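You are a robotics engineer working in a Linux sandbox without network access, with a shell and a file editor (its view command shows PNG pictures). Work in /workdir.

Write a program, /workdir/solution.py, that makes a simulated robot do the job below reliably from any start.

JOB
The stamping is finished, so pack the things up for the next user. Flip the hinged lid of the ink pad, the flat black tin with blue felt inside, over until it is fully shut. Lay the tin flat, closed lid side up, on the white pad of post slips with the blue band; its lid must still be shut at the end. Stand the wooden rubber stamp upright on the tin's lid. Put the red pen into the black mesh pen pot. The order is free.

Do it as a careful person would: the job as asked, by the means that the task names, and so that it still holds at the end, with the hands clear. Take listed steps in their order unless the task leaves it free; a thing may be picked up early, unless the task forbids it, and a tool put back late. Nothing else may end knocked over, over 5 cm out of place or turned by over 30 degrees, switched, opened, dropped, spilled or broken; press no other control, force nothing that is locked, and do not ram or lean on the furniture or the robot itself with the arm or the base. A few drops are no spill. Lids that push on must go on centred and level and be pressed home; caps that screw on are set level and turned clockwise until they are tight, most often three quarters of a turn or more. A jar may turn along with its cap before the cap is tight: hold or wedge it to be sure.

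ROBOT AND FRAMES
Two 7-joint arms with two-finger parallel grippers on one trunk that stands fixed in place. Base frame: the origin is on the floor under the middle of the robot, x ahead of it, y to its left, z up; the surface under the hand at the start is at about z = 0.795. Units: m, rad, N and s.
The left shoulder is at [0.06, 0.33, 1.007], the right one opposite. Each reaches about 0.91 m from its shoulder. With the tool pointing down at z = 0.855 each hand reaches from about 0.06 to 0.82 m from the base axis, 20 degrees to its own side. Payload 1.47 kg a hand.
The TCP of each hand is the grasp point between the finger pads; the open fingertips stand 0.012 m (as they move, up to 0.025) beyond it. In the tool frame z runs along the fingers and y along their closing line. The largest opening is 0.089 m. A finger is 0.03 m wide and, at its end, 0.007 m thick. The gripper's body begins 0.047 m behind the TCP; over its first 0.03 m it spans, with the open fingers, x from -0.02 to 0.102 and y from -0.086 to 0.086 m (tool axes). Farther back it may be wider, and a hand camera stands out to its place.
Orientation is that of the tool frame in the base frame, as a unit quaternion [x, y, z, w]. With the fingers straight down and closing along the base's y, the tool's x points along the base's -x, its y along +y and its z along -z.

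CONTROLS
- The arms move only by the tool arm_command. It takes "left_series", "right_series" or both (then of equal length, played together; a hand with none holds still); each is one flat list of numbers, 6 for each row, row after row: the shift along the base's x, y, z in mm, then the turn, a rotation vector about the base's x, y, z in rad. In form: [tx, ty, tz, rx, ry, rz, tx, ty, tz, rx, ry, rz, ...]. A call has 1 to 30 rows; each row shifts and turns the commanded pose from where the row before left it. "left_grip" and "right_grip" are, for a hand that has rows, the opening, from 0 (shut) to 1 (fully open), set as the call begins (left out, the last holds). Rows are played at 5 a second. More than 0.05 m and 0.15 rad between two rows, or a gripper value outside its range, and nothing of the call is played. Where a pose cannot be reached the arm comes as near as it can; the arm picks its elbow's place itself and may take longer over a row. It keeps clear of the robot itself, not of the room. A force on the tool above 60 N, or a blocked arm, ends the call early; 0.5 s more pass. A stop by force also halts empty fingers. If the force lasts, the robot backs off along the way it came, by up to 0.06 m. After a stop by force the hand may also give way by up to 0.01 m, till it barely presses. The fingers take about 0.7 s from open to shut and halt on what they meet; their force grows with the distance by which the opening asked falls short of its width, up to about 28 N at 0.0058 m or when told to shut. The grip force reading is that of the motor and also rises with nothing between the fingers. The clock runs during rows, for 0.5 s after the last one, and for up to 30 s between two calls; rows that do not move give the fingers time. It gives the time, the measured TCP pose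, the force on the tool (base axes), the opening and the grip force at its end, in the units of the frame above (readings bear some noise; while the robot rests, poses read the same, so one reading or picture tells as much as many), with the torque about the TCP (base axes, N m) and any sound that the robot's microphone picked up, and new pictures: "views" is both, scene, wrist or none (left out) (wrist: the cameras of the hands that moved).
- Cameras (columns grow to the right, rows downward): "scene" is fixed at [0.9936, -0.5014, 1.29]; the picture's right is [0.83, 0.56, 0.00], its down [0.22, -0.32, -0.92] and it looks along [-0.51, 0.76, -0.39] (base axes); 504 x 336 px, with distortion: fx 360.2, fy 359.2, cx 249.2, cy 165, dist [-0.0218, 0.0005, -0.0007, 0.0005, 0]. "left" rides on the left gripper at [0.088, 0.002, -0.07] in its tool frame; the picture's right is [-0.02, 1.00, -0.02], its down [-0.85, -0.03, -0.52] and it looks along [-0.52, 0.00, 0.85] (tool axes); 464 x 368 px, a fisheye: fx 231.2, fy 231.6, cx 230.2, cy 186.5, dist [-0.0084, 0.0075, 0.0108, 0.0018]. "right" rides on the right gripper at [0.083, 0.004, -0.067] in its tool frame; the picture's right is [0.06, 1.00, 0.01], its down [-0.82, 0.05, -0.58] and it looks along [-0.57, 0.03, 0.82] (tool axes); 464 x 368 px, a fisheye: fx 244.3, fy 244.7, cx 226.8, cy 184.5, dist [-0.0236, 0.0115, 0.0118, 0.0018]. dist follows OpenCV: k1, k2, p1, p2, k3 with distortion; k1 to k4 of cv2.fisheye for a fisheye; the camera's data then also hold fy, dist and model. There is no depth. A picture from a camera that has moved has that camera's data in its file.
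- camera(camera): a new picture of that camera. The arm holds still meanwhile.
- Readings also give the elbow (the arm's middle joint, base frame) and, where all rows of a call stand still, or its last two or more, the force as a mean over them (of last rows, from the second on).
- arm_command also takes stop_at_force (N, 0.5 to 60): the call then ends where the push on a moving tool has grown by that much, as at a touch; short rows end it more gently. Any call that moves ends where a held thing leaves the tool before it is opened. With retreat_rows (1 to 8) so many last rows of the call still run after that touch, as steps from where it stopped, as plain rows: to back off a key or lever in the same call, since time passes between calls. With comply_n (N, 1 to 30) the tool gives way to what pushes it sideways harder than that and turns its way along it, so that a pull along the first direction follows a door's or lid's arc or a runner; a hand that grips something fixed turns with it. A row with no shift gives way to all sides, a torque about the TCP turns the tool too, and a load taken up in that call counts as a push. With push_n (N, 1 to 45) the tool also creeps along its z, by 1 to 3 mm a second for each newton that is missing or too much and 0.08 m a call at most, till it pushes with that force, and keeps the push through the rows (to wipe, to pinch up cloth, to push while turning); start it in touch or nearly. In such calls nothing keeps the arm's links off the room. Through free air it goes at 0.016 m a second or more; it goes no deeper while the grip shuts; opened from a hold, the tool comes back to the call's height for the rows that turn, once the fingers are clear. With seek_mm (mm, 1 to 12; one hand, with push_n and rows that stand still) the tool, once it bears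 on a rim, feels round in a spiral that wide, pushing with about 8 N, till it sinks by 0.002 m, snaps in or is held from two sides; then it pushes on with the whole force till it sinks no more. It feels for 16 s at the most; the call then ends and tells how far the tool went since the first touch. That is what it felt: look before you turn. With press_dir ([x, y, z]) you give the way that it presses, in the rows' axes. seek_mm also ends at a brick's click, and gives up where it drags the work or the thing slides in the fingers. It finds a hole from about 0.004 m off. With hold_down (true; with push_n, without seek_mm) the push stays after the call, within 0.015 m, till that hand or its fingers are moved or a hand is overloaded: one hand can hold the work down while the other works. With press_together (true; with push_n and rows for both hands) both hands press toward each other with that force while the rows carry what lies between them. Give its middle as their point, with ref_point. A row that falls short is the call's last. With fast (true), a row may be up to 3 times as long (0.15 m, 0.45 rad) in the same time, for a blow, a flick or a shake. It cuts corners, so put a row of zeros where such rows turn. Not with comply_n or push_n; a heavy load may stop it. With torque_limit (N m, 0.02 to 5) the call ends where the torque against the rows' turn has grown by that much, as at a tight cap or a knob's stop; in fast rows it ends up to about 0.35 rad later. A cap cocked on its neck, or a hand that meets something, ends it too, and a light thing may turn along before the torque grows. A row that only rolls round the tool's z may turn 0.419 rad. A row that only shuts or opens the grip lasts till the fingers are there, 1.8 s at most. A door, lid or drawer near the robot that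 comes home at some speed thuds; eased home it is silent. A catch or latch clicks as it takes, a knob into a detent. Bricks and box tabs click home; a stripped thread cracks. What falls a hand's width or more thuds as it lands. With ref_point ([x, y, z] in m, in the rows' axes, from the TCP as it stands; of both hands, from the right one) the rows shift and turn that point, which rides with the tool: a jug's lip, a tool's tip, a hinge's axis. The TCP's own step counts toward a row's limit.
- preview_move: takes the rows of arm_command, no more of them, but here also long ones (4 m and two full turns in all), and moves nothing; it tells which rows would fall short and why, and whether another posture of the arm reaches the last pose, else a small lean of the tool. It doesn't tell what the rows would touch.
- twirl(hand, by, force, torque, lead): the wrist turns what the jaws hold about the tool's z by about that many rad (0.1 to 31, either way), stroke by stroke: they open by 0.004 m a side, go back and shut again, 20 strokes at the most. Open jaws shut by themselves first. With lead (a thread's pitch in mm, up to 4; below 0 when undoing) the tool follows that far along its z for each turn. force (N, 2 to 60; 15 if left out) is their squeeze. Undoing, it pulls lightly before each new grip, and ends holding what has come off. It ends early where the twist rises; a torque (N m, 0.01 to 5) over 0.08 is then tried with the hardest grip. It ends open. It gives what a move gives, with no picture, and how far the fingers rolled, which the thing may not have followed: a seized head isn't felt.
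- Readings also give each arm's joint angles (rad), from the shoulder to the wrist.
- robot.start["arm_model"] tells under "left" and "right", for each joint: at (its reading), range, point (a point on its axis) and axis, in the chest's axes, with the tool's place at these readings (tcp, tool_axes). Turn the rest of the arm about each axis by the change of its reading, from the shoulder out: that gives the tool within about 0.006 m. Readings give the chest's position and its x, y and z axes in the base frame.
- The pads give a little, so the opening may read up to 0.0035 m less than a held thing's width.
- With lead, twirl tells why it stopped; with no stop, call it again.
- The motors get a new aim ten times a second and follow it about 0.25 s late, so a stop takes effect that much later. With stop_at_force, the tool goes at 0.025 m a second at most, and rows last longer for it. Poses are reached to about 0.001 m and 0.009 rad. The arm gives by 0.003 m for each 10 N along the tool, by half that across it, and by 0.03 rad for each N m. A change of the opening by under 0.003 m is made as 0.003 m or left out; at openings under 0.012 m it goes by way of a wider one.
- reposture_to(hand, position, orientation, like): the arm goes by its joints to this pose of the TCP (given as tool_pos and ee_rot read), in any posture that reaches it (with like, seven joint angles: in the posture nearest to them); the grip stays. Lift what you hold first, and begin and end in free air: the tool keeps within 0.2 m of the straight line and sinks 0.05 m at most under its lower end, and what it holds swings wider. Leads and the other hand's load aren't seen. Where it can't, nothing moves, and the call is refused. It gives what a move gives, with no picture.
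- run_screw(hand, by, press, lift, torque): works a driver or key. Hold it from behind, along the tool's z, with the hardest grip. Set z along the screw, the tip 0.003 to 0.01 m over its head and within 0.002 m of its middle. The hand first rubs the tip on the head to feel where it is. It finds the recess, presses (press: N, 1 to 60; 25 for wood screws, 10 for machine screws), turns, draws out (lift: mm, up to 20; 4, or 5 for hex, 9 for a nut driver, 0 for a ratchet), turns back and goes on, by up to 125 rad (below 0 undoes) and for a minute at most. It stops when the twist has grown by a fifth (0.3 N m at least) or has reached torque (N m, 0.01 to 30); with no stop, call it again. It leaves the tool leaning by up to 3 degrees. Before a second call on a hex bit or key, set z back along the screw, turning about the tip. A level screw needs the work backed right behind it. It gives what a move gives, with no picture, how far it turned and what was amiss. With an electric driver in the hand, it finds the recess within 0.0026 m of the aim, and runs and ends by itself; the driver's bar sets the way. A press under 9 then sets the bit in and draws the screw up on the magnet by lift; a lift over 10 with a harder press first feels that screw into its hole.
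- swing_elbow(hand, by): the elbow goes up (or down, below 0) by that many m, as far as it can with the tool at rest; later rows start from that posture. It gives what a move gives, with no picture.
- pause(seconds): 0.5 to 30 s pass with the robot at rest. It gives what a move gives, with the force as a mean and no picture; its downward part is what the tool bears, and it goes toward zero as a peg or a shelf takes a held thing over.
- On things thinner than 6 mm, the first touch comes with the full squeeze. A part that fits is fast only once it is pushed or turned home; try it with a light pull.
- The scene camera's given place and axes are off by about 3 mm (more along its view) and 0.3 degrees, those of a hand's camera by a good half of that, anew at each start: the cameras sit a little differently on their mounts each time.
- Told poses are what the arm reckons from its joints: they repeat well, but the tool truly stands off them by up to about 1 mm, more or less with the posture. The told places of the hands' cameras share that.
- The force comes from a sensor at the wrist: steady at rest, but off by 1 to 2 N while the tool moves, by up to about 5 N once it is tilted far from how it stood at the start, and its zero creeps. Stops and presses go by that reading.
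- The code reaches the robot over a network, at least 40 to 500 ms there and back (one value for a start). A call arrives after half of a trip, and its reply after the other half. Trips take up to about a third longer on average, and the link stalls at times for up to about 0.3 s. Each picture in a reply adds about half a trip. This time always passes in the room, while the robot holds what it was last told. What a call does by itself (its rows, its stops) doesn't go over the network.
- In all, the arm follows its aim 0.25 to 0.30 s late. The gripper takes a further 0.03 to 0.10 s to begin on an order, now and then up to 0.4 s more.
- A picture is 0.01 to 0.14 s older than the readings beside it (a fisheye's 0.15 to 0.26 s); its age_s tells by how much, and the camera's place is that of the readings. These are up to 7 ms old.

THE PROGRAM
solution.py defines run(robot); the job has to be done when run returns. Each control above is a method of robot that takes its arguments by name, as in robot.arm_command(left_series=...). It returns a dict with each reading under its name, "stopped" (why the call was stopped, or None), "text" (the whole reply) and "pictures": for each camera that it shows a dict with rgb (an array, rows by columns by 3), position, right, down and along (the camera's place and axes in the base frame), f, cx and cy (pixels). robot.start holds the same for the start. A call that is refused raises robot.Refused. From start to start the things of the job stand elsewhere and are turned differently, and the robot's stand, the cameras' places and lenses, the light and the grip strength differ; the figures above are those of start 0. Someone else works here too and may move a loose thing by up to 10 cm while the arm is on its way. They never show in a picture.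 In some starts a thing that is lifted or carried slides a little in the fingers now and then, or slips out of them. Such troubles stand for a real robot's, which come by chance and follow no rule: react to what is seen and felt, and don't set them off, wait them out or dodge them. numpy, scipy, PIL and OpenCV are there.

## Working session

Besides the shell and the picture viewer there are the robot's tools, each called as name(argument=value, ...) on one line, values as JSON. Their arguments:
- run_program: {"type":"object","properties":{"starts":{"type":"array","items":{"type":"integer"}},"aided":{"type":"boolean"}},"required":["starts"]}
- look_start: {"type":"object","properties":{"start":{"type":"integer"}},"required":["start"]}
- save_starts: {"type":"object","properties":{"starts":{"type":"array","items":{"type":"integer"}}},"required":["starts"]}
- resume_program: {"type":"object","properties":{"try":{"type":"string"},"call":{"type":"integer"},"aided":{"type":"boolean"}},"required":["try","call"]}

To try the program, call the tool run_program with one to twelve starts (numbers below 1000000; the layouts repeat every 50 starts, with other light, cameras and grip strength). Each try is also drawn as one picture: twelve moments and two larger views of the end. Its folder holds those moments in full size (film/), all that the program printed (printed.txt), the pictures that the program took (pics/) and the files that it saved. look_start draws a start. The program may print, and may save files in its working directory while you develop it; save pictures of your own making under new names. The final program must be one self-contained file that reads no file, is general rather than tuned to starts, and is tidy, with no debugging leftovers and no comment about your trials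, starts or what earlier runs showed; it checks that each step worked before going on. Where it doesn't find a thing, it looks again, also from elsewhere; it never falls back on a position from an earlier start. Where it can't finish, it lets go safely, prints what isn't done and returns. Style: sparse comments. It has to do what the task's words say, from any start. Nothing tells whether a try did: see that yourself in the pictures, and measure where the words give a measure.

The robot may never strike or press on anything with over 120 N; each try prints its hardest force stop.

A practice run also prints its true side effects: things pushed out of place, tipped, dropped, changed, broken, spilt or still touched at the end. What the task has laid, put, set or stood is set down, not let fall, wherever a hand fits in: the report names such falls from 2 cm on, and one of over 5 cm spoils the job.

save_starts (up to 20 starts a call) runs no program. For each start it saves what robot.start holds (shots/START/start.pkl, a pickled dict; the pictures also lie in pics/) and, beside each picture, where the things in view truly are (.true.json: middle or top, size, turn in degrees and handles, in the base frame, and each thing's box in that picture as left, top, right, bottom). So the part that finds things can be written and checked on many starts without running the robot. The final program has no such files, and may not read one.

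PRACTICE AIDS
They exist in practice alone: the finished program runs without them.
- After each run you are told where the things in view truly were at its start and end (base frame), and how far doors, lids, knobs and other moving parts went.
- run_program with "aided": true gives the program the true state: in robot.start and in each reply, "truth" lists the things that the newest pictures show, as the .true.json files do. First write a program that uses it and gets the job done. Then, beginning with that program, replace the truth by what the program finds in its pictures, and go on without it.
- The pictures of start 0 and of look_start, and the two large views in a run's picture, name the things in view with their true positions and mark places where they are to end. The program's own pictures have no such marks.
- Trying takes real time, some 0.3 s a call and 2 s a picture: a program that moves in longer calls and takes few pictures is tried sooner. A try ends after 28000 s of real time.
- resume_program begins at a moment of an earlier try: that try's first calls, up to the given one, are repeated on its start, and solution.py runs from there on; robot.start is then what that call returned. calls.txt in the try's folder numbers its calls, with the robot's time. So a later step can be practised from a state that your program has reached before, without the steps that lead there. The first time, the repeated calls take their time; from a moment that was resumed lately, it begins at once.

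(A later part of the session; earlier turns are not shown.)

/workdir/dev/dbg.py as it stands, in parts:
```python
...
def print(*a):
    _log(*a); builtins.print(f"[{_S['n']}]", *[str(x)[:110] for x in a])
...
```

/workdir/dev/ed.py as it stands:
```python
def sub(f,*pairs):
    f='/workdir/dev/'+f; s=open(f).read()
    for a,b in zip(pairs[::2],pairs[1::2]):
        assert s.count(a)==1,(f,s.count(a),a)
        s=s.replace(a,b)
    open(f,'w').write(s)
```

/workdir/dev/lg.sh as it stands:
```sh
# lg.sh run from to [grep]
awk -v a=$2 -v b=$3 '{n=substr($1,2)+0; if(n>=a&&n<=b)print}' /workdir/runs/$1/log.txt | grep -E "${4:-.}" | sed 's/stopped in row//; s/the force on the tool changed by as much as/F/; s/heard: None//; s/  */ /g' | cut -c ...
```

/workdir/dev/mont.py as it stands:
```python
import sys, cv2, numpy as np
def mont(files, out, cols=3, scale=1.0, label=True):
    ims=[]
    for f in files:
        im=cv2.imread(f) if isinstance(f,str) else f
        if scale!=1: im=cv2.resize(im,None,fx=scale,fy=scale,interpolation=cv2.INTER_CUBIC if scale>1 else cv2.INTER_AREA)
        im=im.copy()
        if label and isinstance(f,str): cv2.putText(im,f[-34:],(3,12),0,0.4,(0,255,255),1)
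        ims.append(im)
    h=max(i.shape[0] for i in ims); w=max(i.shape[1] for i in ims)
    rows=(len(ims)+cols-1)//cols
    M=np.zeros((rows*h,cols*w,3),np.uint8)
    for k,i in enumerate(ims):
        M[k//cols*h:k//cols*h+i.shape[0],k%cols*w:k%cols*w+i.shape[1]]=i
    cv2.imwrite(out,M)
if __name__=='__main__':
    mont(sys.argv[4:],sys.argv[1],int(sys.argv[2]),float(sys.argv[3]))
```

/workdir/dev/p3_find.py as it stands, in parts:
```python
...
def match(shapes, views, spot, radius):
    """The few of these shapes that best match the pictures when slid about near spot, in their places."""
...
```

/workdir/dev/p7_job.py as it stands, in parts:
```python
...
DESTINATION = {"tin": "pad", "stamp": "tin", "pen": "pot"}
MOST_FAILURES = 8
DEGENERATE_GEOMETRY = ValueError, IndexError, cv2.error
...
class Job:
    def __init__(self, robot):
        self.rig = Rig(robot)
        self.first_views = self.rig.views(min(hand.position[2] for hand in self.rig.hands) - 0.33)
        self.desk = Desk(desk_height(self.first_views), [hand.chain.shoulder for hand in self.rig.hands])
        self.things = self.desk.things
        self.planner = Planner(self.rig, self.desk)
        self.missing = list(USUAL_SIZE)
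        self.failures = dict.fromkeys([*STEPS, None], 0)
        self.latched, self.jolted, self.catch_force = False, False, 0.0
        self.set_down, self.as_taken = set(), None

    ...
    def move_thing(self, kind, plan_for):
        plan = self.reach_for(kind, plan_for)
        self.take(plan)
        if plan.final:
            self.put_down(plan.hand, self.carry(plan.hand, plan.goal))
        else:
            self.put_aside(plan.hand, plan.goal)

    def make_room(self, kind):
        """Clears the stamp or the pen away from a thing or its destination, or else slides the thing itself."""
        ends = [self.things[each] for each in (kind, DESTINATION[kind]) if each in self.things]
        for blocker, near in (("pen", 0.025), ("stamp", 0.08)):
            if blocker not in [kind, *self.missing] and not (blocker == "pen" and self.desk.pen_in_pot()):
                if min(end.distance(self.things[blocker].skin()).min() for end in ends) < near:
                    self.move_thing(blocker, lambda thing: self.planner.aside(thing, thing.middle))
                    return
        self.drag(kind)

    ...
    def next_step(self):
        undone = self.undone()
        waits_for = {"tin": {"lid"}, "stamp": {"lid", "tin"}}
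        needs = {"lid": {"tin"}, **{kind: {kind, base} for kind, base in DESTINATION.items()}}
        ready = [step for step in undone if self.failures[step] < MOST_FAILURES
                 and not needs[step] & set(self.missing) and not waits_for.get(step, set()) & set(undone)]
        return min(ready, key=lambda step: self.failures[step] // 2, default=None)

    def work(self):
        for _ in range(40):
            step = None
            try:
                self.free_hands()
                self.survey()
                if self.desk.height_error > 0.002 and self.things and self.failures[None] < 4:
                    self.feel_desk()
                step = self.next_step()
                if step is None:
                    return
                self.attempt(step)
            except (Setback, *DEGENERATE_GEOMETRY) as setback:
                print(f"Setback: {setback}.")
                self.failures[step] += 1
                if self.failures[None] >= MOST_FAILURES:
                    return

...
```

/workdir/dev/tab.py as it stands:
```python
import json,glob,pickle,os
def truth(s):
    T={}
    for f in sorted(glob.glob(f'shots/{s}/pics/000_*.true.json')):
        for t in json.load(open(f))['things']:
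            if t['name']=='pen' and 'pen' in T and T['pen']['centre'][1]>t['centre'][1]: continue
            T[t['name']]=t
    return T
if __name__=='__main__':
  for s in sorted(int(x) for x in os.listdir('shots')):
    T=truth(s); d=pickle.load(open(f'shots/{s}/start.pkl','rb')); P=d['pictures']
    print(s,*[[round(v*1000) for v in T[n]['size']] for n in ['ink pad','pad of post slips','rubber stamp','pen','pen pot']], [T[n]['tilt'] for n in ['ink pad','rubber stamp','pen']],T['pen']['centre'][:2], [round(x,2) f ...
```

View /workdir/runs/021_start170/film.png

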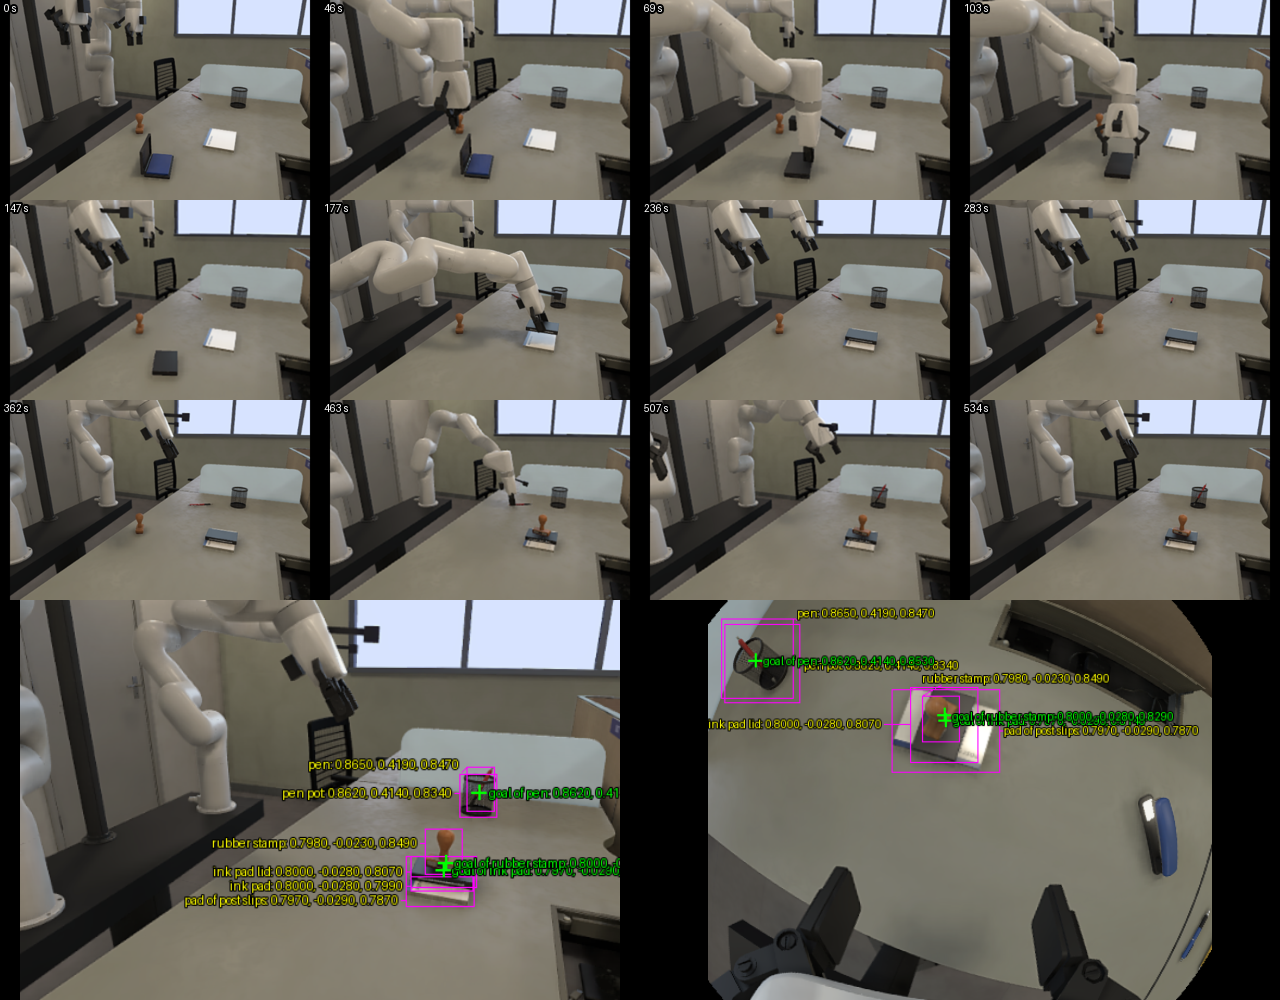

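run_program(starts=[172,173,174,175,176,177,178,179,180,181,182,183], aided=true)

```text
start 172: the program ran to its end; ended at 239 s after 101 calls; force stops 0; side effects: none; picture: runs/022_start172/film.png
truly, at the start (base frame, m): ink pad lid middle [0.356, -0.523, 0.856], turned to 80.0 degrees (shut 0.0, open 179.0); ink pad middle [0.331, -0.553, 0.815], turned -40.0 degrees; pad of post slips middle [0.778, -0.45, 0.812], turned 39.0 degrees; rubber stamp middle [0.409, -0.251, 0.849], turned 179.0 degrees; pen middle [0.608, -0.243, 0.813], turned 102.0 degrees; pen pot middle [0.886, -0.266, 0.86], turned 54.0 degrees
truly, at the end (base frame, m): ink pad lid middle [0.779, -0.447, 0.832], turned to -0.0 degrees (shut 0.0, open 179.0); ink pad middle [0.779, -0.447, 0.825], turned 38.0 degrees; pad of post slips middle [0.778, -0.45, 0.813], turned 39.0 degrees; rubber stamp middle [0.779, -0.447, 0.875], turned -142.0 degrees; pen middle [0.892, -0.267, 0.874], turned 178.0 degrees; pen pot middle [0.886, -0.265, 0.86], turned 54.0 degrees
truly, parts that move: ink pad lid turns from 0 (shut) to 179 (open) degrees: 80 at the start, -0 to 80 on the way, -0 at the end; stapler arm turns from 0 (shut) to 9 (open) degrees: -0 at the start, -0 to -0 on the way, -0 at the end

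start 173: the program ran to its end; ended at 233 s after 105 calls; force stops 0; side effects: none; picture: runs/022_start173/film.png
truly, at the start (base frame, m): ink pad lid middle [0.676, -0.406, 0.838], turned to 68.9 degrees (shut 0.0, open 179.0); ink pad middle [0.708, -0.409, 0.799], turned 86.0 degrees; pad of post slips middle [0.501, 0.039, 0.796], turned 70.0 degrees; rubber stamp middle [0.635, -0.038, 0.833], turned -8.0 degrees; pen middle [0.348, 0.318, 0.797], turned -161.0 degrees; pen pot middle [0.695, 0.504, 0.844], turned -49.0 degrees; pen middle [0.509, -0.702, 0.797], turned -6.0 degrees; highlighter middle [0.495, -0.804, 0.8], turned 0.0 degrees
truly, at the end (base frame, m): ink pad lid middle [0.504, 0.042, 0.816], turned to -0.0 degrees (shut 0.0, open 179.0); ink pad middle [0.504, 0.042, 0.808], turned -110.0 degrees; pad of post slips middle [0.501, 0.039, 0.796], turned 70.0 degrees; rubber stamp middle [0.501, 0.043, 0.858], turned 72.0 degrees; pen middle [0.701, 0.505, 0.858], turned -164.0 degrees; pen pot middle [0.696, 0.504, 0.844], turned -49.0 degrees
truly, parts that move: ink pad lid turns from 0 (shut) to 179 (open) degrees: 68.9 at the start, -0 to 68.9 on the way, -0 at the end; stapler arm turns from 0 (shut) to 9 (open) degrees: -0 at the start, -0 to -0 on the way, -0 at the end; cable flap turns from 0 (shut) to 105 (open) degrees: 73 at the start, 73 to 73 on the way, 73 at the end

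start 174: the program ran to its end; ended at 313 s after 133 calls; force stops 0; side effects: none; picture: runs/022_start174/film.png
truly, at the start (base frame, m): 
truly, at the end (base frame, m): ink pad lid middle [0.417, 0.026, 0.747], turned to -0.0 degrees (shut 0.0, open 179.0); ink pad middle [0.417, 0.026, 0.74], turned 179.0 degrees; pad of post slips middle [0.413, 0.027, 0.729], turned 179.0 degrees; rubber stamp middle [0.417, 0.023, 0.786], turned 179.0 degrees; pen middle [0.686, 0.055, 0.792], turned 137.0 degrees; pen pot middle [0.67, 0.065, 0.772], turned 148.0 degrees; stapler arm middle [0.787, -0.483, 0.767], turned to -0.0 degrees (shut 0.0, open 9.0)
truly, parts that move: ink pad lid turns from 0 (shut) to 179 (open) degrees: 72.3 at the start, -0 to 72.3 on the way, -0 at the end; stapler arm turns from 0 (shut) to 9 (open) degrees: -0 at the start, -0 to -0 on the way, -0 at the end; cable flap turns from 0 (shut) to 105 (open) degrees: 74.8 at the start, 74.8 to 74.8 on the way, 74.8 at the end
[44] Setback: the tin slipped out of the fingers.

start 175: the program ran to its end; ended at 248 s after 100 calls; force stops 0; side effects: none; picture: runs/022_start175/film.png
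truly, at the start (base frame, m): ink pad lid middle [0.481, -0.301, 0.819], turned to 92.8 degrees (shut 0.0, open 179.0); ink pad middle [0.508, -0.34, 0.781], turned 35.0 degrees; pad of post slips middle [0.732, -0.099, 0.778], turned 122.0 degrees; rubber stamp middle [0.503, -0.224, 0.814], turned -99.0 degrees; pen middle [0.77, 0.19, 0.779], turned 157.0 degrees; pen pot middle [0.635, 0.409, 0.826], turned -108.0 degrees
truly, at the end (base frame, m): ink pad lid middle [0.733, -0.098, 0.797], turned to -0.0 degrees (shut 0.0, open 179.0); ink pad middle [0.733, -0.098, 0.79], turned -58.0 degrees; pad of post slips middle [0.732, -0.099, 0.778], turned 122.0 degrees; rubber stamp middle [0.73, -0.1, 0.84], turned 122.0 degrees; pen middle [0.641, 0.416, 0.841], turned 81.0 degrees; pen pot middle [0.635, 0.409, 0.826], turned -108.0 degrees
truly, parts that move: ink pad lid turns from 0 (shut) to 179 (open) degrees: 92.8 at the start, -0 to 92.8 on the way, -0 at the end; stapler arm turns from 0 (shut) to 9 (open) degrees: -0 at the start, -0 to -0 on the way, -0 at the end; cable flap turns from 0 (shut) to 105 (open) degrees: 86.8 at the start, 86.8 to 86.8 on the way, 86.8 at the end

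start 176: the program ran to its end; ended at 299 s after 111 calls; force stops 0; side effects: none; picture: runs/022_start176/film.png
truly, at the start (base frame, m): ink pad lid middle [0.436, -0.614, 0.844], turned to 80.0 degrees (shut 0.0, open 179.0); ink pad middle [0.415, -0.648, 0.804], turned -31.0 degrees; pad of post slips middle [0.632, -0.434, 0.801], turned 145.0 degrees; rubber stamp middle [0.362, -0.277, 0.838], turned 166.0 degrees; pen middle [0.677, 0.027, 0.802], turned 145.0 degrees; pen pot middle [0.861, -0.493, 0.852], turned 72.0 degrees
truly, at the end (base frame, m): ink pad lid middle [0.633, -0.435, 0.821], turned to -0.0 degrees (shut 0.0, open 179.0); ink pad middle [0.633, -0.435, 0.814], turned -35.0 degrees; pad of post slips middle [0.632, -0.434, 0.801], turned 145.0 degrees; rubber stamp middle [0.632, -0.432, 0.864], turned 145.0 degrees; pen middle [0.867, -0.497, 0.867], turned -19.0 degrees; pen pot middle [0.861, -0.493, 0.852], turned 72.0 degrees
truly, parts that move: ink pad lid turns from 0 (shut) to 179 (open) degrees: 80 at the start, -0 to 80 on the way, -0 at the end; cable flap turns from 0 (shut) to 105 (open) degrees: 70.6 at the start, 70.6 to 70.6 on the way, 70.6 at the end; stapler arm turns from 0 (shut) to 9 (open) degrees: -0 at the start, -0 to -0 on the way, -0 at the end

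start 177: the program ran to its end; ended at 276 s after 102 calls; force stops 0; side effects: none; picture: runs/022_start177/film.png
truly, at the start (base frame, m): ink pad lid middle [0.537, -0.431, 0.829], turned to 91.9 degrees (shut 0.0, open 179.0); ink pad middle [0.584, -0.428, 0.79], turned 94.0 degrees; pad of post slips middle [0.783, 0.063, 0.787], turned -8.0 degrees; rubber stamp middle [0.487, -0.094, 0.823], turned 36.0 degrees; pen middle [0.419, 0.359, 0.787], turned -161.0 degrees; pen pot middle [0.71, 0.478, 0.832], turned -71.0 degrees
truly, at the end (base frame, m): ink pad lid middle [0.782, 0.064, 0.806], turned to -0.0 degrees (shut 0.0, open 179.0); ink pad middle [0.782, 0.064, 0.799], turned -173.0 degrees; pad of post slips middle [0.783, 0.063, 0.787], turned -8.0 degrees; rubber stamp middle [0.777, 0.067, 0.849], turned -9.0 degrees; pen middle [0.714, 0.48, 0.846], turned -165.0 degrees; pen pot middle [0.71, 0.479, 0.832], turned -71.0 degrees
truly, parts that move: ink pad lid turns from 0 (shut) to 179 (open) degrees: 91.9 at the start, -0 to 91.9 on the way, -0 at the end; stapler arm turns from 0 (shut) to 9 (open) degrees: -0 at the start, -0 to -0 on the way, -0 at the end; cable flap turns from 0 (shut) to 105 (open) degrees: 71.5 at the start, 71.5 to 71.5 on the way, 71.5 at the end

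start 178: the program ran to its end; ended at 263 s after 99 calls; force stops 0; side effects: none; picture: runs/022_start178/film.png
truly, at the start (base frame, m): ink pad lid middle [0.662, -0.236, 0.778], turned to 88.8 degrees (shut 0.0, open 179.0); ink pad middle [0.671, -0.277, 0.742], turned 12.0 degrees; pad of post slips middle [0.498, 0.12, 0.739], turned 51.0 degrees; rubber stamp middle [0.299, 0.288, 0.773], turned -97.0 degrees; pen middle [0.669, 0.321, 0.74], turned -173.0 degrees; pen pot middle [0.743, 0.395, 0.786], turned 112.0 degrees; pen middle [0.489, -0.636, 0.74], turned -6.0 degrees; highlighter middle [0.476, -0.729, 0.743], turned 0.0 degrees
truly, at the end (base frame, m): ink pad lid middle [0.499, 0.122, 0.757], turned to -0.0 degrees (shut 0.0, open 179.0); ink pad middle [0.499, 0.122, 0.75], turned 50.0 degrees; pad of post slips middle [0.498, 0.12, 0.739], turned 51.0 degrees; rubber stamp middle [0.496, 0.121, 0.796], turned -129.0 degrees; pen middle [0.743, 0.402, 0.8], turned 77.0 degrees; pen pot middle [0.743, 0.396, 0.786], turned 112.0 degrees; stapler arm middle [0.743, -0.391, 0.775], turned to -0.0 degrees (shut 0.0, open 9.0); stapler middle [0.742, -0.391, 0.751], turned -26.0 degrees
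truly, parts that move: ink pad lid turns from 0 (shut) to 179 (open) degrees: 88.8 at the start, -0 to 88.8 on the way, -0 at the end; stapler arm turns from 0 (shut) to 9 (open) degrees: -0 at the start, -0 to -0 on the way, -0 at the end; cable flap turns from 0 (shut) to 105 (open) degrees: 69.8 at the start, 69.8 to 69.8 on the way, 69.8 at the end

start 179: the program ran to its end; ended at 221 s after 102 calls; force stops 0; side effects: none; picture: runs/022_start179/film.png
truly, at the start (base frame, m): ink pad lid middle [0.592, -0.349, 0.731], turned to 87.2 degrees (shut 0.0, open 179.0); ink pad middle [0.588, -0.388, 0.696], turned -5.0 degrees; pad of post slips middle [0.683, 0.072, 0.693], turned 28.0 degrees; rubber stamp middle [0.523, -0.045, 0.725], turned 28.0 degrees; pen middle [0.664, 0.241, 0.694], turned 101.0 degrees; pen pot middle [0.48, 0.137, 0.737], turned -160.0 degrees
truly, at the end (base frame, m): ink pad lid middle [0.683, 0.076, 0.71], turned to -0.0 degrees (shut 0.0, open 179.0); ink pad middle [0.683, 0.076, 0.704], turned 28.0 degrees; pad of post slips middle [0.683, 0.072, 0.693], turned 28.0 degrees; rubber stamp middle [0.68, 0.073, 0.748], turned 28.0 degrees; pen middle [0.485, 0.14, 0.75], turned 173.0 degrees; pen pot middle [0.48, 0.137, 0.737], turned -160.0 degrees; stapler arm middle [0.822, -0.42, 0.728], turned to -0.0 degrees (shut 0.0, open 9.0)
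truly, parts that move: ink pad lid turns from 0 (shut) to 179 (open) degrees: 87.2 at the start, -0 to 87.2 on the way, -0 at the end; stapler arm turns from 0 (shut) to 9 (open) degrees: -0 at the start, -0 to -0 on the way, -0 at the end; cable flap turns from 0 (shut) to 105 (open) degrees: 81.2 at the start, 81.2 to 81.2 on the way, 81.2 at the end

start 180: the program ran to its end; ended at 242 s after 100 calls; force stops 0; side effects: none; picture: runs/022_start180/film.png
truly, at the start (base frame, m): ink pad lid middle [0.494, -0.191, 0.757], turned to 72.6 degrees (shut 0.0, open 179.0); ink pad middle [0.518, -0.172, 0.721], turned 128.0 degrees; pad of post slips middle [0.542, -0.018, 0.719], turned -99.0 degrees; rubber stamp middle [0.47, 0.118, 0.752], turned -159.0 degrees; pen middle [0.485, 0.194, 0.719], turned -28.0 degrees; pen pot middle [0.686, 0.048, 0.761], turned -89.0 degrees
truly, at the end (base frame, m): ink pad lid middle [0.541, -0.019, 0.737], turned to -0.0 degrees (shut 0.0, open 179.0); ink pad middle [0.541, -0.019, 0.73], turned 81.0 degrees; pad of post slips middle [0.542, -0.018, 0.719], turned -99.0 degrees; rubber stamp middle [0.539, -0.019, 0.775], turned -98.0 degrees; pen middle [0.692, 0.05, 0.773], turned -144.0 degrees; pen pot middle [0.687, 0.048, 0.761], turned -89.0 degrees; stapler arm middle [0.662, -0.532, 0.754], turned to -0.0 degrees (shut 0.0, open 9.0); stapler middle [0.662, -0.53, 0.73], turned -94.0 degrees
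truly, parts that move: ink pad lid turns from 0 (shut) to 179 (open) degrees: 72.6 at the start, -0 to 72.6 on the way, -0 at the end; stapler arm turns from 0 (shut) to 9 (open) degrees: -0 at the start, -0 to -0 on the way, -0 at the end; cable flap turns from 0 (shut) to 105 (open) degrees: 78 at the start, 78 to 78 on the way, 78 at the end

start 181: the program ran to its end; ended at 237 s after 99 calls; force stops 0; side effects: none; picture: runs/022_start181/film.png
truly, at the start (base frame, m): ink pad lid middle [0.442, -0.454, 0.769], turned to 73.6 degrees (shut 0.0, open 179.0); ink pad middle [0.416, -0.436, 0.732], turned -125.0 degrees; pad of post slips middle [0.559, -0.023, 0.73], turned -119.0 degrees; rubber stamp middle [0.412, -0.033, 0.763], turned 17.0 degrees; pen middle [0.433, 0.213, 0.73], turned -13.0 degrees; pen pot middle [0.669, 0.334, 0.774], turned -92.0 degrees; stapler arm middle [0.737, -0.529, 0.764], turned to -0.0 degrees (shut 0.0, open 9.0)
truly, at the end (base frame, m): ink pad lid middle [0.559, -0.02, 0.748], turned to -0.0 degrees (shut 0.0, open 179.0); ink pad middle [0.559, -0.02, 0.741], turned -119.0 degrees; pad of post slips middle [0.559, -0.023, 0.73], turned -119.0 degrees; rubber stamp middle [0.556, -0.021, 0.787], turned 61.0 degrees; pen middle [0.664, 0.338, 0.787], turned -73.0 degrees; pen pot middle [0.669, 0.333, 0.774], turned -93.0 degrees; stapler arm middle [0.737, -0.529, 0.764], turned to -0.0 degrees (shut 0.0, open 9.0)
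truly, parts that move: ink pad lid turns from 0 (shut) to 179 (open) degrees: 73.6 at the start, -0 to 73.6 on the way, -0 at the end; stapler arm turns from 0 (shut) to 9 (open) degrees: -0 at the start, -0 to -0 on the way, -0 at the end

start 182: the program ran to its end; ended at 247 s after 98 calls; force stops 0; side effects: none; picture: runs/022_start182/film.png
truly, at the start (base frame, m): ink pad lid middle [0.629, -0.199, 0.763], turned to 68.5 degrees (shut 0.0, open 179.0); ink pad middle [0.605, -0.214, 0.728], turned -57.0 degrees; pad of post slips middle [0.737, -0.156, 0.725], turned 76.0 degrees; rubber stamp middle [0.461, -0.189, 0.758], turned 58.0 degrees; pen middle [0.606, 0.144, 0.726], turned -11.0 degrees; pen pot middle [0.637, 0.251, 0.77], turned 61.0 degrees
truly, at the end (base frame, m): ink pad lid middle [0.737, -0.153, 0.743], turned to -0.0 degrees (shut 0.0, open 179.0); ink pad middle [0.737, -0.153, 0.736], turned 75.0 degrees; pad of post slips middle [0.737, -0.156, 0.725], turned 76.0 degrees; rubber stamp middle [0.74, -0.157, 0.781], turned 75.0 degrees; pen middle [0.641, 0.256, 0.782], turned -128.0 degrees; pen pot middle [0.637, 0.252, 0.77], turned 61.0 degrees
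truly, parts that move: ink pad lid turns from 0 (shut) to 179 (open) degrees: 68.5 at the start, -0 to 68.5 on the way, -0 at the end; stapler arm turns from 0 (shut) to 9 (open) degrees: -0 at the start, -0 to -0 on the way, -0 at the end; cable flap turns from 0 (shut) to 105 (open) degrees: 77.4 at the start, 77.4 to 77.4 on the way, 77.4 at the end

start 183: the program ran to its end; ended at 657 s after 291 calls; force stops 0; side effects: none; picture: runs/022_start183/film.png
truly, at the start (base frame, m): ink pad lid middle [0.642, -0.046, 0.811], turned to 86.9 degrees (shut 0.0, open 179.0); ink pad middle [0.656, -0.086, 0.772], turned 19.0 degrees; pad of post slips middle [0.823, 0.169, 0.769], turned 94.0 degrees; rubber stamp middle [0.606, 0.269, 0.805], turned 165.0 degrees; pen middle [0.487, 0.077, 0.77], turned 146.0 degrees; pen pot middle [0.772, 0.419, 0.815], turned 160.0 degrees
truly, at the end (base frame, m): ink pad lid middle [0.825, 0.168, 0.788], turned to -0.0 degrees (shut 0.0, open 179.0); ink pad middle [0.825, 0.168, 0.781], turned 4.0 degrees; pad of post slips middle [0.823, 0.169, 0.769], turned 94.0 degrees; rubber stamp middle [0.827, 0.171, 0.83], turned -175.0 degrees; pen middle [0.909, 0.228, 0.77], turned -63.0 degrees; pen pot middle [0.772, 0.421, 0.815], turned 160.0 degrees; stapler arm middle [0.776, -0.358, 0.804], turned to -0.0 degrees (shut 0.0, open 9.0); stapler middle [0.778, -0.357, 0.78], turned -152.0 degrees
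truly, parts that move: ink pad lid turns from 0 (shut) to 179 (open) degrees: 86.9 at the start, -0 to 86.9 on the way, -0 at the end; stapler arm turns from 0 (shut) to 9 (open) degrees: -0 at the start, -0 to -0 on the way, -0 at the end
[74] Setback: the pen slipped out of the fingers.
[92] Setback: the pen slipped out of the fingers.
[117] Making room: no hand can take the pen to its place.
[160] Setback: the pen slipped out of the fingers.
[163] Making room: no hand can take the pen to its place.
[204] Making room: no hand can take the pen to its place.
[291] Not done: putting the pen into the pot.
```

```bash
cd /workdir && W=150 sh dev/lg.sh 022_start183 55 299 'Setback|plan|room|left the|way_out|STEP' ; sh dev/lg.sh 022_start183 55 299 'find pen' | awk '{print $1,$8,$9,$10,$11,$12,$13}' | awk 'NR%2==1' | tr '\n' ';' | cut -c1-1500
```

```text
[59 140.3] STEP pen missing []
[59 140.3] plan pen left final=True cost 1.48 (grasp 0.28) pitch -0.30->1.07 roll -0.06->0.14 to [0.775 0.421 0.834] 0.7s
[73 166.5] stop: 9 (left hand): the held thing left the tool; the commanded p [[0.62, 0.1886, 0.9463]]
[74 168.2] Setback: the pen slipped out of the fingers.
[77 175.2] STEP pen missing []
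[77 175.2] plan pen left final=True cost 1.48 (grasp 0.28) pitch -0.30->1.07 roll -0.04->0.14 to [0.776 0.421 0.834] 0.5s
[91 203.4] stop: 15 (left hand): the held thing left the tool; the commanded heard: thud [[0.7447, 0.3751, 1.0052]]
[92 205.1] Setback: the pen slipped out of the fingers.
[96 214.4] STEP stamp missing []
[96 214.4] plan stamp left final=True cost 0.88 (grasp 0.13) pitch 0.30->0.30 roll -0.17->0.01 to [0.827 0.171 0.828] 0.5s
[117 257.9] STEP pen missing []
[117 257.9] plan none
[117 257.9] Making room: no hand can take the pen to its place.
[117 257.9] way_out [-0.035 -0.061 0. ] 0.1s
[130 291.8] STEP pen missing []
[130 291.8] way_out [-0.035 -0.061 0. ] 0.1s
[145 330.8] STEP pen missing []
[145 330.8] plan pen left final=True cost 2.67 (grasp 1.07) pitch 0.40->-0.97 roll 0.08->-1.95 to [0.773 0.425 0.834] 0.6s
[159 362.2] stop: 23 (left hand): the held thing left the tool; the commanded [[0.7621, 0.3845, 0.9885]]
[160 363.9] Setback: the pen slipped out of the fingers.
[163 374.4] STEP pen missing []
[163 374.4] plan none
[163 374.4] Making room: no hand can take the pen to its place.
[183 421.9] STEP stamp missing []
[183 421.9] plan stamp left final=True cost 0.48 (grasp 0.25) pitch 0.55->0.55 roll 0.02->0.29 to [0.827 0.17 0.829] 0.4s
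[204 468.1] STEP pen missing []
[204 468.1] plan none
[204 468.1] Making room: no hand can take the pen to its place.
[225 515.6] STEP stamp missing []
[225 515.6] plan stamp left final=True cost 0.48 (grasp 0.26) pitch 0.55->0.55 roll 0.03->0.29 to [0.827 0.17 0.829] 0.4s
[248 564.7] STEP pen missing []
[268 609.6] STEP stamp missing []
[268 609.6] plan stamp left final=True cost 0.45 (grasp 0.23) pitch 0.55->0.55 roll 0.01->0.28 to [0.827 0.171 0.829] 0.4s
[291 657.0] STEP None missing []
[59 [0.489 0.077 0.769] yaw 146 tilt;[64 [0.489 0.077 0.769] yaw 146 tilt;[80 [0.571 0.182 0.769] yaw 161 tilt;[96 [0.83 0.372 0.769] yaw -177 tilt;[120 [0.829 0.374 0.769] yaw -177 tilt;[133 [0.824 0.369 0.769] yaw -177 tilt;[148 [0.789 0.314 0.769] yaw -178 tilt;[163 [0.908 0.228 0.769] yaw -64 tilt;[204 [0.906 0.23 0.768] yaw -65 tilt;[248 [0.906 0.229 0.769] yaw -65 tilt;[291 [0.908 0.229 0.769] yaw -64 tilt;
```

View /workdir/runs/022_start183/film.png

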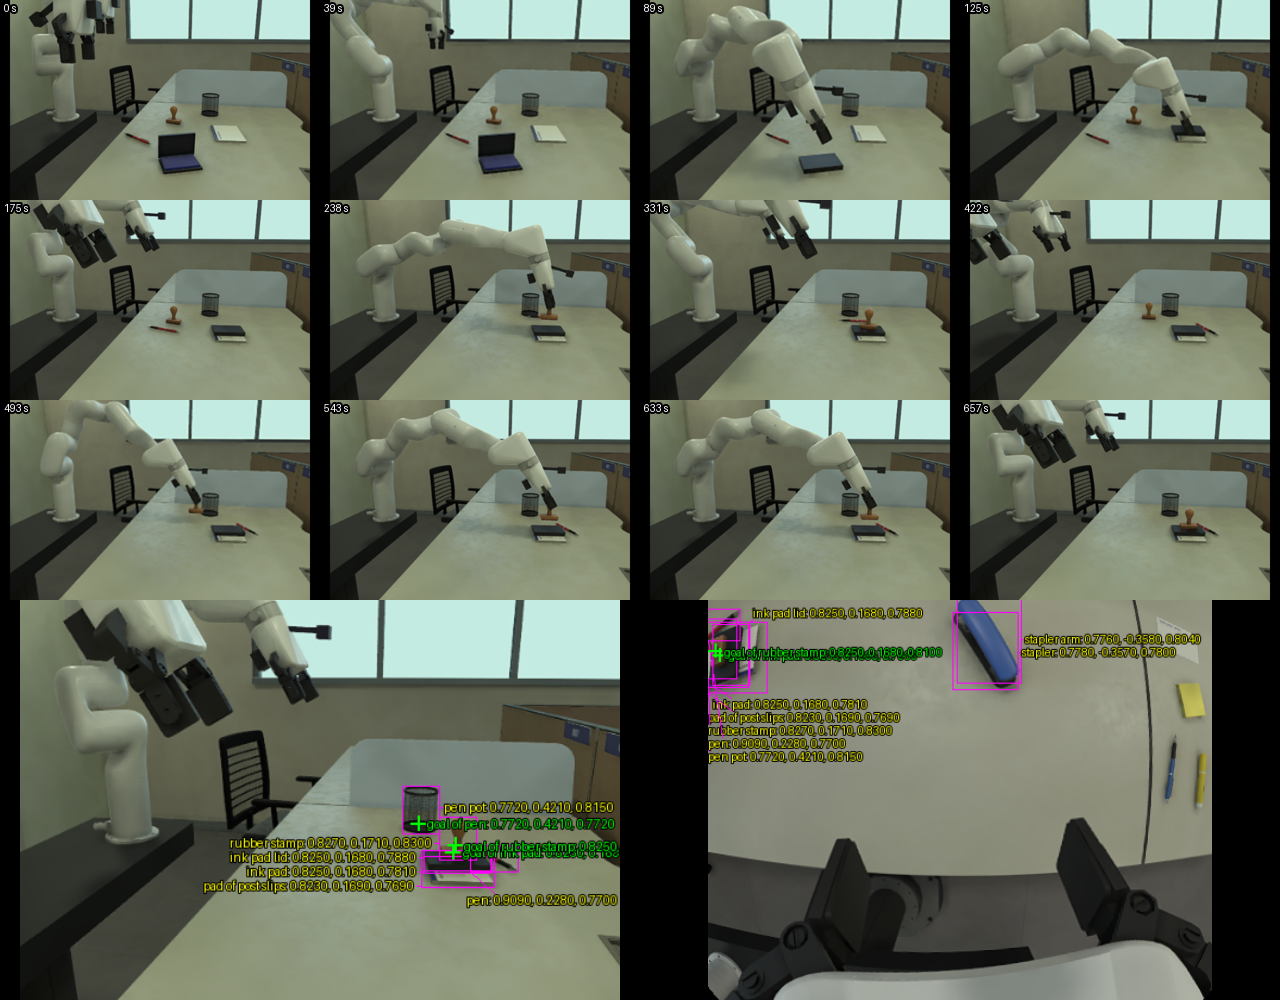

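```bash
cd /workdir && cat > dev/t13.py <<'E'
import re,glob,sys
from collections import Counter
C=Counter(); rows=[]
for d in sorted(glob.glob('runs/*')):
    n=int(d[5:8])
    if n<8 or n in (11,12,13,18,19,20) or n<int(sys.argv[1]): continue
    try: L=open(d+'/log.txt').read().split('\n')
    except: continue
    plan=None;t0=None;ev=[]
    for i,l in enumerate(L):
        m=re.match(r'\[(\d+) ([\d.]+)\] (.*)',l)
        if not m: continue
        t=float(m[2]); s=m[3]
        p=re.match(r'plan (\w+) (\w+).*pitch ([-\d.]+)->',s)
        if p: plan=p
        g=re.match(r'grip \w+ \(None,\) ([\d.]+)',s)
        if g and plan: t0=t; w=float(g[1]); C[plan[1]]+=1; ev.append(f"{plan[1][0]}"); 
        if g and plan and plan[1]=='pen': C['pen',plan[3]]+=1
        if 'slipped' in s and t0:
            C[plan[1]+' slip']+=1; ev[-1]=f"{plan[1].upper()}({t-t0:.0f}s,{plan[3]},{w*1000:.1f})"; t0=None
            if plan[1]=='pen': C['pen',plan[3],'slip']+=1
    if any(len(e)>1 for e in ev): print(d[5:8],d[14:],' '.join(ev))
print(sorted(C.items(),key=str))
E
python3 dev/t13.py 8
```

```text
008 8 t p STAMP(4s,0.00,32.3) s
008 9 t PEN(4s,0.00,12.0) PEN(4s,-0.15,12.4) s p
009 20 TIN(4s,0.45,75.6) TIN(4s,0.45,75.6) PEN(5s,-0.30,9.6) PEN(19s,0.40,12.7) t s
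009 6 t PEN(4s,0.40,8.8) p s
010 27 t p STAMP(5s,0.30,32.8) s
010 30 t PEN(2s,-0.15,11.5) p s
010 31 TIN(5s,0.00,69.4) t PEN(5s,0.20,12.2) p s
014 107 TIN(5s,0.00,67.5) t PEN(4s,-0.30,11.1) PEN(16s,-0.30,9.2) s
014 109 TIN(5s,0.00,68.8) t PEN(2s,-0.30,11.5) PEN(4s,-0.30,10.9) s p
015 110 t p STAMP(4s,0.30,29.9) s
015 114 t PEN(2s,0.20,11.3) p s
016 122 TIN(4s,0.25,77.0) t p STAMP(5s,0.30,33.3) s
016 124 t PEN(2s,-0.15,11.8) p s
016 125 TIN(2s,0.25,74.8) t p s
016 133 TIN(2s,0.45,74.4) TIN(2s,0.45,74.4) p t s
017 135 t PEN(2s,-0.30,11.2) p s
017 151 TIN(13s,0.00,70.4) t p s
017 152 t PEN(6s,-0.30,11.2) p STAMP(5s,0.00,33.3) s
017 155 t PEN(5s,-0.15,12.0) PEN(14s,-0.15,12.0) s
017 157 t PEN(1s,-0.30,11.2) p s
017 158 t PEN(4s,-0.15,12.2) p s
021 153 t PEN(4s,-0.30,12.1) p s
021 166 t p STAMP(6s,0.00,32.9) STAMP(6s,-0.33,32.9) s
021 170 TIN(6s,0.45,75.6) t PEN(8s,-0.15,12.9) PEN(9s,-0.15,12.9) s p
022 174 TIN(3s,0.25,69.3) t p s
022 183 t PEN(6s,-0.30,12.5) PEN(7s,-0.30,10.4) s PEN(9s,0.40,9.1) p s s s s s
[('pen slip', 25), ('pen', 125), ('stamp slip', 7), ('stamp', 112), ('tin slip', 12), ('tin', 114), (('pen', '-0.15'), 40), (('pen', '-0.15', 'slip'), 8), (('pen', '-0.30'), 47), (('pen', '-0.30', 'slip'), 11), (('pen', '0.00'), 9), (('pen', '0.00', 'slip'), 1), (('pen', '0.20'), 19), (('pen', '0.20', 'slip'), 2), (('pen', '0.40'), 10), (('pen', '0.40', 'slip'), 3)]
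```

```bash
cd /workdir && cat > dev/t14.py <<'E'
import re,glob,sys
import numpy as np
R=[]
for d in sorted(glob.glob('runs/*')):
    n=int(d[5:8])
    if n in (11,12,13,18,19,20) or n<int(sys.argv[1]): continue
    try: L=open(d+'/log.txt').read().split('\n')
    except: continue
    plan=None;cur=None;size={};err={}
    for l in L:
        m=re.match(r'\[(\d+) ([\d.]+)\] (.*)',l)
        if not m: continue
        s=m[3]
        f=re.match(r' find (\w+).*size \[ *([\d.]+) +([\d.]+)',s)
        if f: size[f[1]]=float(f[3])
        p=re.match(r'plan (\w+) (\w+).*pitch ([-\d.]+)->',s)
        if p: plan=p
        g=re.match(r'grip \w+ \(None,\) ([\d.]+)',s)
        if g and plan: cur=[plan[1],d[5:8]+'_'+d[14:],int(m[1]),float(plan[3]),float(g[1])*1000,size[plan[1]],0]; R.append(cur)
        if 'slipped' in s and cur: cur[-1]=1
P=[r for r in R if r[0]=='pen']
for lo,hi in ((0,.9),(.9,1.0),(1.0,1.08),(1.08,1.16),(1.16,1.24),(1.24,2)):
    S=[r for r in P if lo<=r[4]/r[5]<hi]; print(lo,hi,len(S),sum(r[-1] for r in S))
T=[r for r in R if r[0]=='tin']
for lo,hi in ((0,66),(66,70),(70,74),(74,90)):
    print(lo,hi,[(p,len(S),sum(r[-1] for r in S)) for p in (0,.25,.45,.6,.75) for S in [[r for r in T if lo<=r[4]<hi and r[3]==p]] if S])
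print([(r[1],r[2]) for r in R if r[-1] and r[1]>'016'])
E
python3 dev/t14.py 8; grep -n -B2 -A12 '"pen"' dev/p1_things.py | sed -n 1,60p | grep -i -A4 pen | head -40; grep -n -A3 'def fingertip' dev/p*.py
```

```text
0 0.9 0 0
0.9 1.0 20 3
1.0 1.08 13 2
1.08 1.16 3 2
1.16 1.24 17 5
1.24 2 71 13
0 66 []
66 70 [(0, 35, 3), (0.25, 9, 1), (0.45, 5, 0), (0.6, 8, 0)]
70 74 [(0, 4, 1), (0.6, 2, 0), (0.75, 1, 0)]
74 90 [(0, 20, 0), (0.25, 12, 2), (0.45, 15, 5), (0.6, 3, 0)]
[('016_122', 38), ('016_122', 119), ('016_124', 69), ('016_125', 38), ('016_133', 41), ('016_133', 61), ('017_135', 64), ('017_151', 39), ('017_152', 72), ('017_152', 112), ('017_155', 65), ('017_155', 87), ('017_157', 63), ('017_158', 63), ('021_153', 72), ('021_166', 92), ('021_166', 110), ('021_170', 38), ('021_170', 96), ('021_170', 115), ('022_174', 42), ('022_183', 71), ('022_183', 89), ('022_183', 157)]
18:    "pen": (0.145, 0.0105, 0.0105),
19-    "pot": (0.080, 0.080, 0.098),
20-}
21-HINGE = np.array([0.0, 0.5, 0.56])
22-KNOB = np.array([0.0, 0.0, 0.795])
--
33:    "pen": [("red", ROD, (-0.14, 0, 0.5), (0.3, 0.5, 0.5)),
34-            ("dark", ROD, (0.28, 0, 0.5), (0.12, 0.5, 0.5))],
35-    "pot": [("mesh", DRUM, (0, 0, 0.5), (0.5, 0.5, 0.5)),
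36-            ("dark", DRUM, (0, 0, 0.03), (0.49, 0.49, 0.03))],
37-}
dev/p1_things.py:153:def fingertip(opening):
dev/p1_things.py-154-    """How far the fingertips stand beyond the TCP: they swing on links as they shut."""
dev/p1_things.py-155-    return np.sqrt(0.055 ** 2 - (opening / 2 - 0.009) ** 2) - 0.030
dev/p1_things.py-156-
--
dev/p7_job.py:105:    def fingertip_choice(self, points, kind=None):
dev/p7_job.py-106-        """The hand and pose that best set shut fingertips on one of the points."""
dev/p7_job.py-107-        choices = []
dev/p7_job.py-108-        for hand in self.rig.hands:
```

```bash
cd /workdir && cat > solution.py <<'E'
import numpy as np
from scipy.spatial.transform import Rotation
def run(robot):
    s=min(("left","right"),key=lambda s:robot.start[s+"_tool_pos"][2])
    name="pen" if robot.start[s+"_gripper_width"]<0.02 else "ink pad"
    out=[]
    for rows in [[0]*6,[0,0,4,0,0,0]*2,[0,0,8,0,0,0]*3]+[[0,0,10,0,0,0]*3+[0,0,-10,0,0,0]*3]*6:
        r=robot.arm_command(**{s+"_series":rows},views="wrist")
        p=np.array(r[s+"_tool_pos"]);R=Rotation.from_quat(r[s+"_ee_rot"]).as_matrix()
        T=[t for t in r["truth"] if t["name"]==name]
        t=min(T,key=lambda t:np.linalg.norm(t["centre"]-p)) if T else None
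        out.append(f"{r['clock']} w{r[s+'_gripper_width']*1000:.1f} f{r[s+'_finger_force']} {((t['centre']-p)@R*1000).round(1) if t else ''} {t and t['tilt']} {str(r['stopped'] or '')[30:60]}")
        if r[s+'_gripper_width']<0.002: break
    print(" | ".join(out))
E
```

```text
(no output)
```

resume_program(try="021_start170", call=96, aided=true)

```text
start 170: the program ran to its end; ended at 285 s after 9 calls; force stops 0; side effects: none; picture: runs/023_start170/film.png
truly, at the start (base frame, m): ink pad lid middle [0.584, -0.271, 0.829], turned to 90.4 degrees (shut 0.0, open 179.0); ink pad middle [0.629, -0.263, 0.79], turned 100.0 degrees; pad of post slips middle [0.797, -0.029, 0.787], turned 87.0 degrees; rubber stamp middle [0.462, -0.047, 0.823], turned -71.0 degrees; pen middle [0.61, 0.5, 0.788], turned -51.0 degrees; pen pot middle [0.861, 0.414, 0.834], turned 137.0 degrees
truly, at the end (base frame, m): ink pad lid middle [0.8, -0.028, 0.807], turned to -0.0 degrees (shut 0.0, open 179.0); ink pad middle [0.8, -0.028, 0.799], turned 177.0 degrees; pad of post slips middle [0.797, -0.029, 0.787], turned 87.0 degrees; rubber stamp middle [0.462, -0.047, 0.823], turned -71.0 degrees; pen middle [0.607, 0.497, 0.789], turned -52.0 degrees; pen pot middle [0.861, 0.414, 0.834], turned 137.0 degrees; pen middle [0.515, -0.743, 0.788], turned -15.0 degrees
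truly, parts that move: ink pad lid turns from 0 (shut) to 179 (open) degrees: 90.4 at the start, -0 to 90.4 on the way, -0 at the end; stapler arm turns from 0 (shut) to 9 (open) degrees: -0 at the start, -0 to -0 on the way, -0 at the end; cable flap turns from 0 (shut) to 105 (open) degrees: 74.2 at the start, 74.2 to 74.2 on the way, 74.2 at the end
267.1 w12.9 f24.7 [-44.9   0.2  30.6] 0  | 268.7 w12.9 f24.6 [-44.9   0.3  30.4] 0  | 270.5 w12.9 f24.9 [-45.1   0.3  31. ] 0  | 272.9 w12.9 f24.6 [-45.3   0.6  31.1] 0  | 275.4 w12.9 f25.0 [-45.3   0.5  31.1] 0  | 277.8 w12.9 f24.8 [-45.1   0.5  30.8] 0  | 280.3 w12.9 f25.2 [-45.2   0.6  31. ] 0  | 282.8 w12.9 f24.4 [-45.3   0.7  30.6] 0  | 285.0 w0.0 f19.9 [-39.   -3.8  70.6] 73 the held thing left the tool;
```

resume_program(try="022_start183", call=157, aided=true)

```text
start 183: the program ran to its end; ended at 372 s after 9 calls; force stops 0; side effects: none; picture: runs/024_start183/film.png
truly, at the start (base frame, m): ink pad lid middle [0.642, -0.046, 0.811], turned to 86.9 degrees (shut 0.0, open 179.0); ink pad middle [0.656, -0.086, 0.772], turned 19.0 degrees; pad of post slips middle [0.823, 0.169, 0.769], turned 94.0 degrees; rubber stamp middle [0.606, 0.269, 0.805], turned 165.0 degrees; pen middle [0.487, 0.077, 0.77], turned 146.0 degrees; pen pot middle [0.772, 0.419, 0.815], turned 160.0 degrees
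truly, at the end (base frame, m): ink pad lid middle [0.825, 0.168, 0.788], turned to -0.0 degrees (shut 0.0, open 179.0); ink pad middle [0.825, 0.168, 0.781], turned 4.0 degrees; pad of post slips middle [0.823, 0.169, 0.769], turned 94.0 degrees; rubber stamp middle [0.825, 0.17, 0.83], turned 174.0 degrees; pen middle [0.794, 0.311, 0.77], turned -176.0 degrees; pen pot middle [0.772, 0.419, 0.815], turned 160.0 degrees
truly, parts that move: ink pad lid turns from 0 (shut) to 179 (open) degrees: 86.9 at the start, -0 to 86.9 on the way, -0 at the end; stapler arm turns from 0 (shut) to 9 (open) degrees: -0 at the start, -0 to -0 on the way, -0 at the end
356.2 w9.1 f27.8 [32.8  2.8 39.1] 179  | 357.6 w9.1 f27.8 [32.9  2.6 39.6] 179  | 359.1 w9.1 f28.0 [32.   2.3 39.6] 179  | 361.2 w9.1 f27.9 [32.7  2.5 39.7] 179  | 363.3 w9.1 f27.8 [32.6  2.6 39.6] 179  | 365.4 w9.1 f27.3 [32.6  2.4 39.6] 179  | 367.5 w9.1 f28.2 [32.6  2.5 39.9] 179  | 369.6 w9.1 f28.1 [32.   2.5 39.2] 179  | 371.7 w0.0 f21.2 [26.7  4.1 71.9] 179 the held thing left the tool;
```

```bash
cd /workdir/dev && python3 - <<'E'
from ed import sub
sub('p7_job.py','MOST_FAILURES = 8','MOST_FAILURES = 12',
'self.set_down, self.as_taken = set(), None','self.set_down, self.as_taken, self.cleared_away = set(), None, None',
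'''                    self.move_thing(blocker, lambda''','''                    self.cleared_away = blocker
                    self.move_thing(blocker, lambda''',
'key=lambda step: self.failures[step] // 2, default','key=lambda step: (step == self.cleared_away, self.failures[step] // 2), default',
'for _ in range(40):\n            step = None','for _ in range(50):\n            step = None')
E
cd ..; sed -n 60,80p dev/lib.py; cat dev/scen.py
```

```text
    desk.chart(views_of(start,rec[0],e['height']))
    desk.height_error=0.001; desk.things={k:Thing(**t) for k,t in e['things'].items()}
    return rig,desk,Planner(rig,desk)
def chart_img(desk):
    im=np.zeros(desk.bare.shape+(3,),np.uint8); im[desk.room>0]=(90,60,0); im[desk.bare]=(200,200,200)
    P=grid(AREA_X,AREA_Y,desk.height+0.004)
    for t in desk.things.values(): im[t.distance(P)<0.002]=(0,0,255)
    return im[::-1,::-1].copy()


# ---- recovery drill: each thing is let go once, somewhere near its destination ----
_carry = Job.carry
_dropped = set()
def _drill(self, hand, goal):
    if goal.kind in _dropped:
        return _carry(self, hand, goal)
    _dropped.add(goal.kind)
    rng = np.random.default_rng(int(abs(self.rig.robot.start["pictures"]["scene"]["position"][0]) * 1e6) + len(_dropped))
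    position, frame = self.hover(hand, goal)
    for _ in range(60):
        radius = {"tin": rng.uniform(0.04, 0.1), "pen": rng.uniform(0.03, 0.12), "stamp": rng.uniform(0.02, 0.08)}[goal.kind]
        spot = position + rot(UP * rng.uniform(-1.6, 1.6)) @ unit((hand.position - position) * [1, 1, 0]) * radius + UP * rng.uniform(0, 0.02)
        if self.planner.strain(hand, [(spot, frame)], FULL_OPENING)[0] < np.inf and self.planner.clearance(placed(hand.load, spot, frame)) > 0.015:
            break
    else:
        return _carry(self, hand, goal)
    self.travel(hand, spot, frame)
    _log("DRILL", goal.kind, spot - position)
    load, hand.load = hand.load, None
    hand.grip(min(hand.opening + 0.015, FULL_OPENING)); hand.grip(None); hand.rise(0.04); hand.grip(0.0)
    hand.load = load
    if not hand.empty():
        hand.grip(FULL_OPENING); hand.load = None; hand.rise(0.06); hand.grip(0.0); hand.load = load
    raise Slip(f"drill: {goal.kind}")
Job.carry = _drill
```

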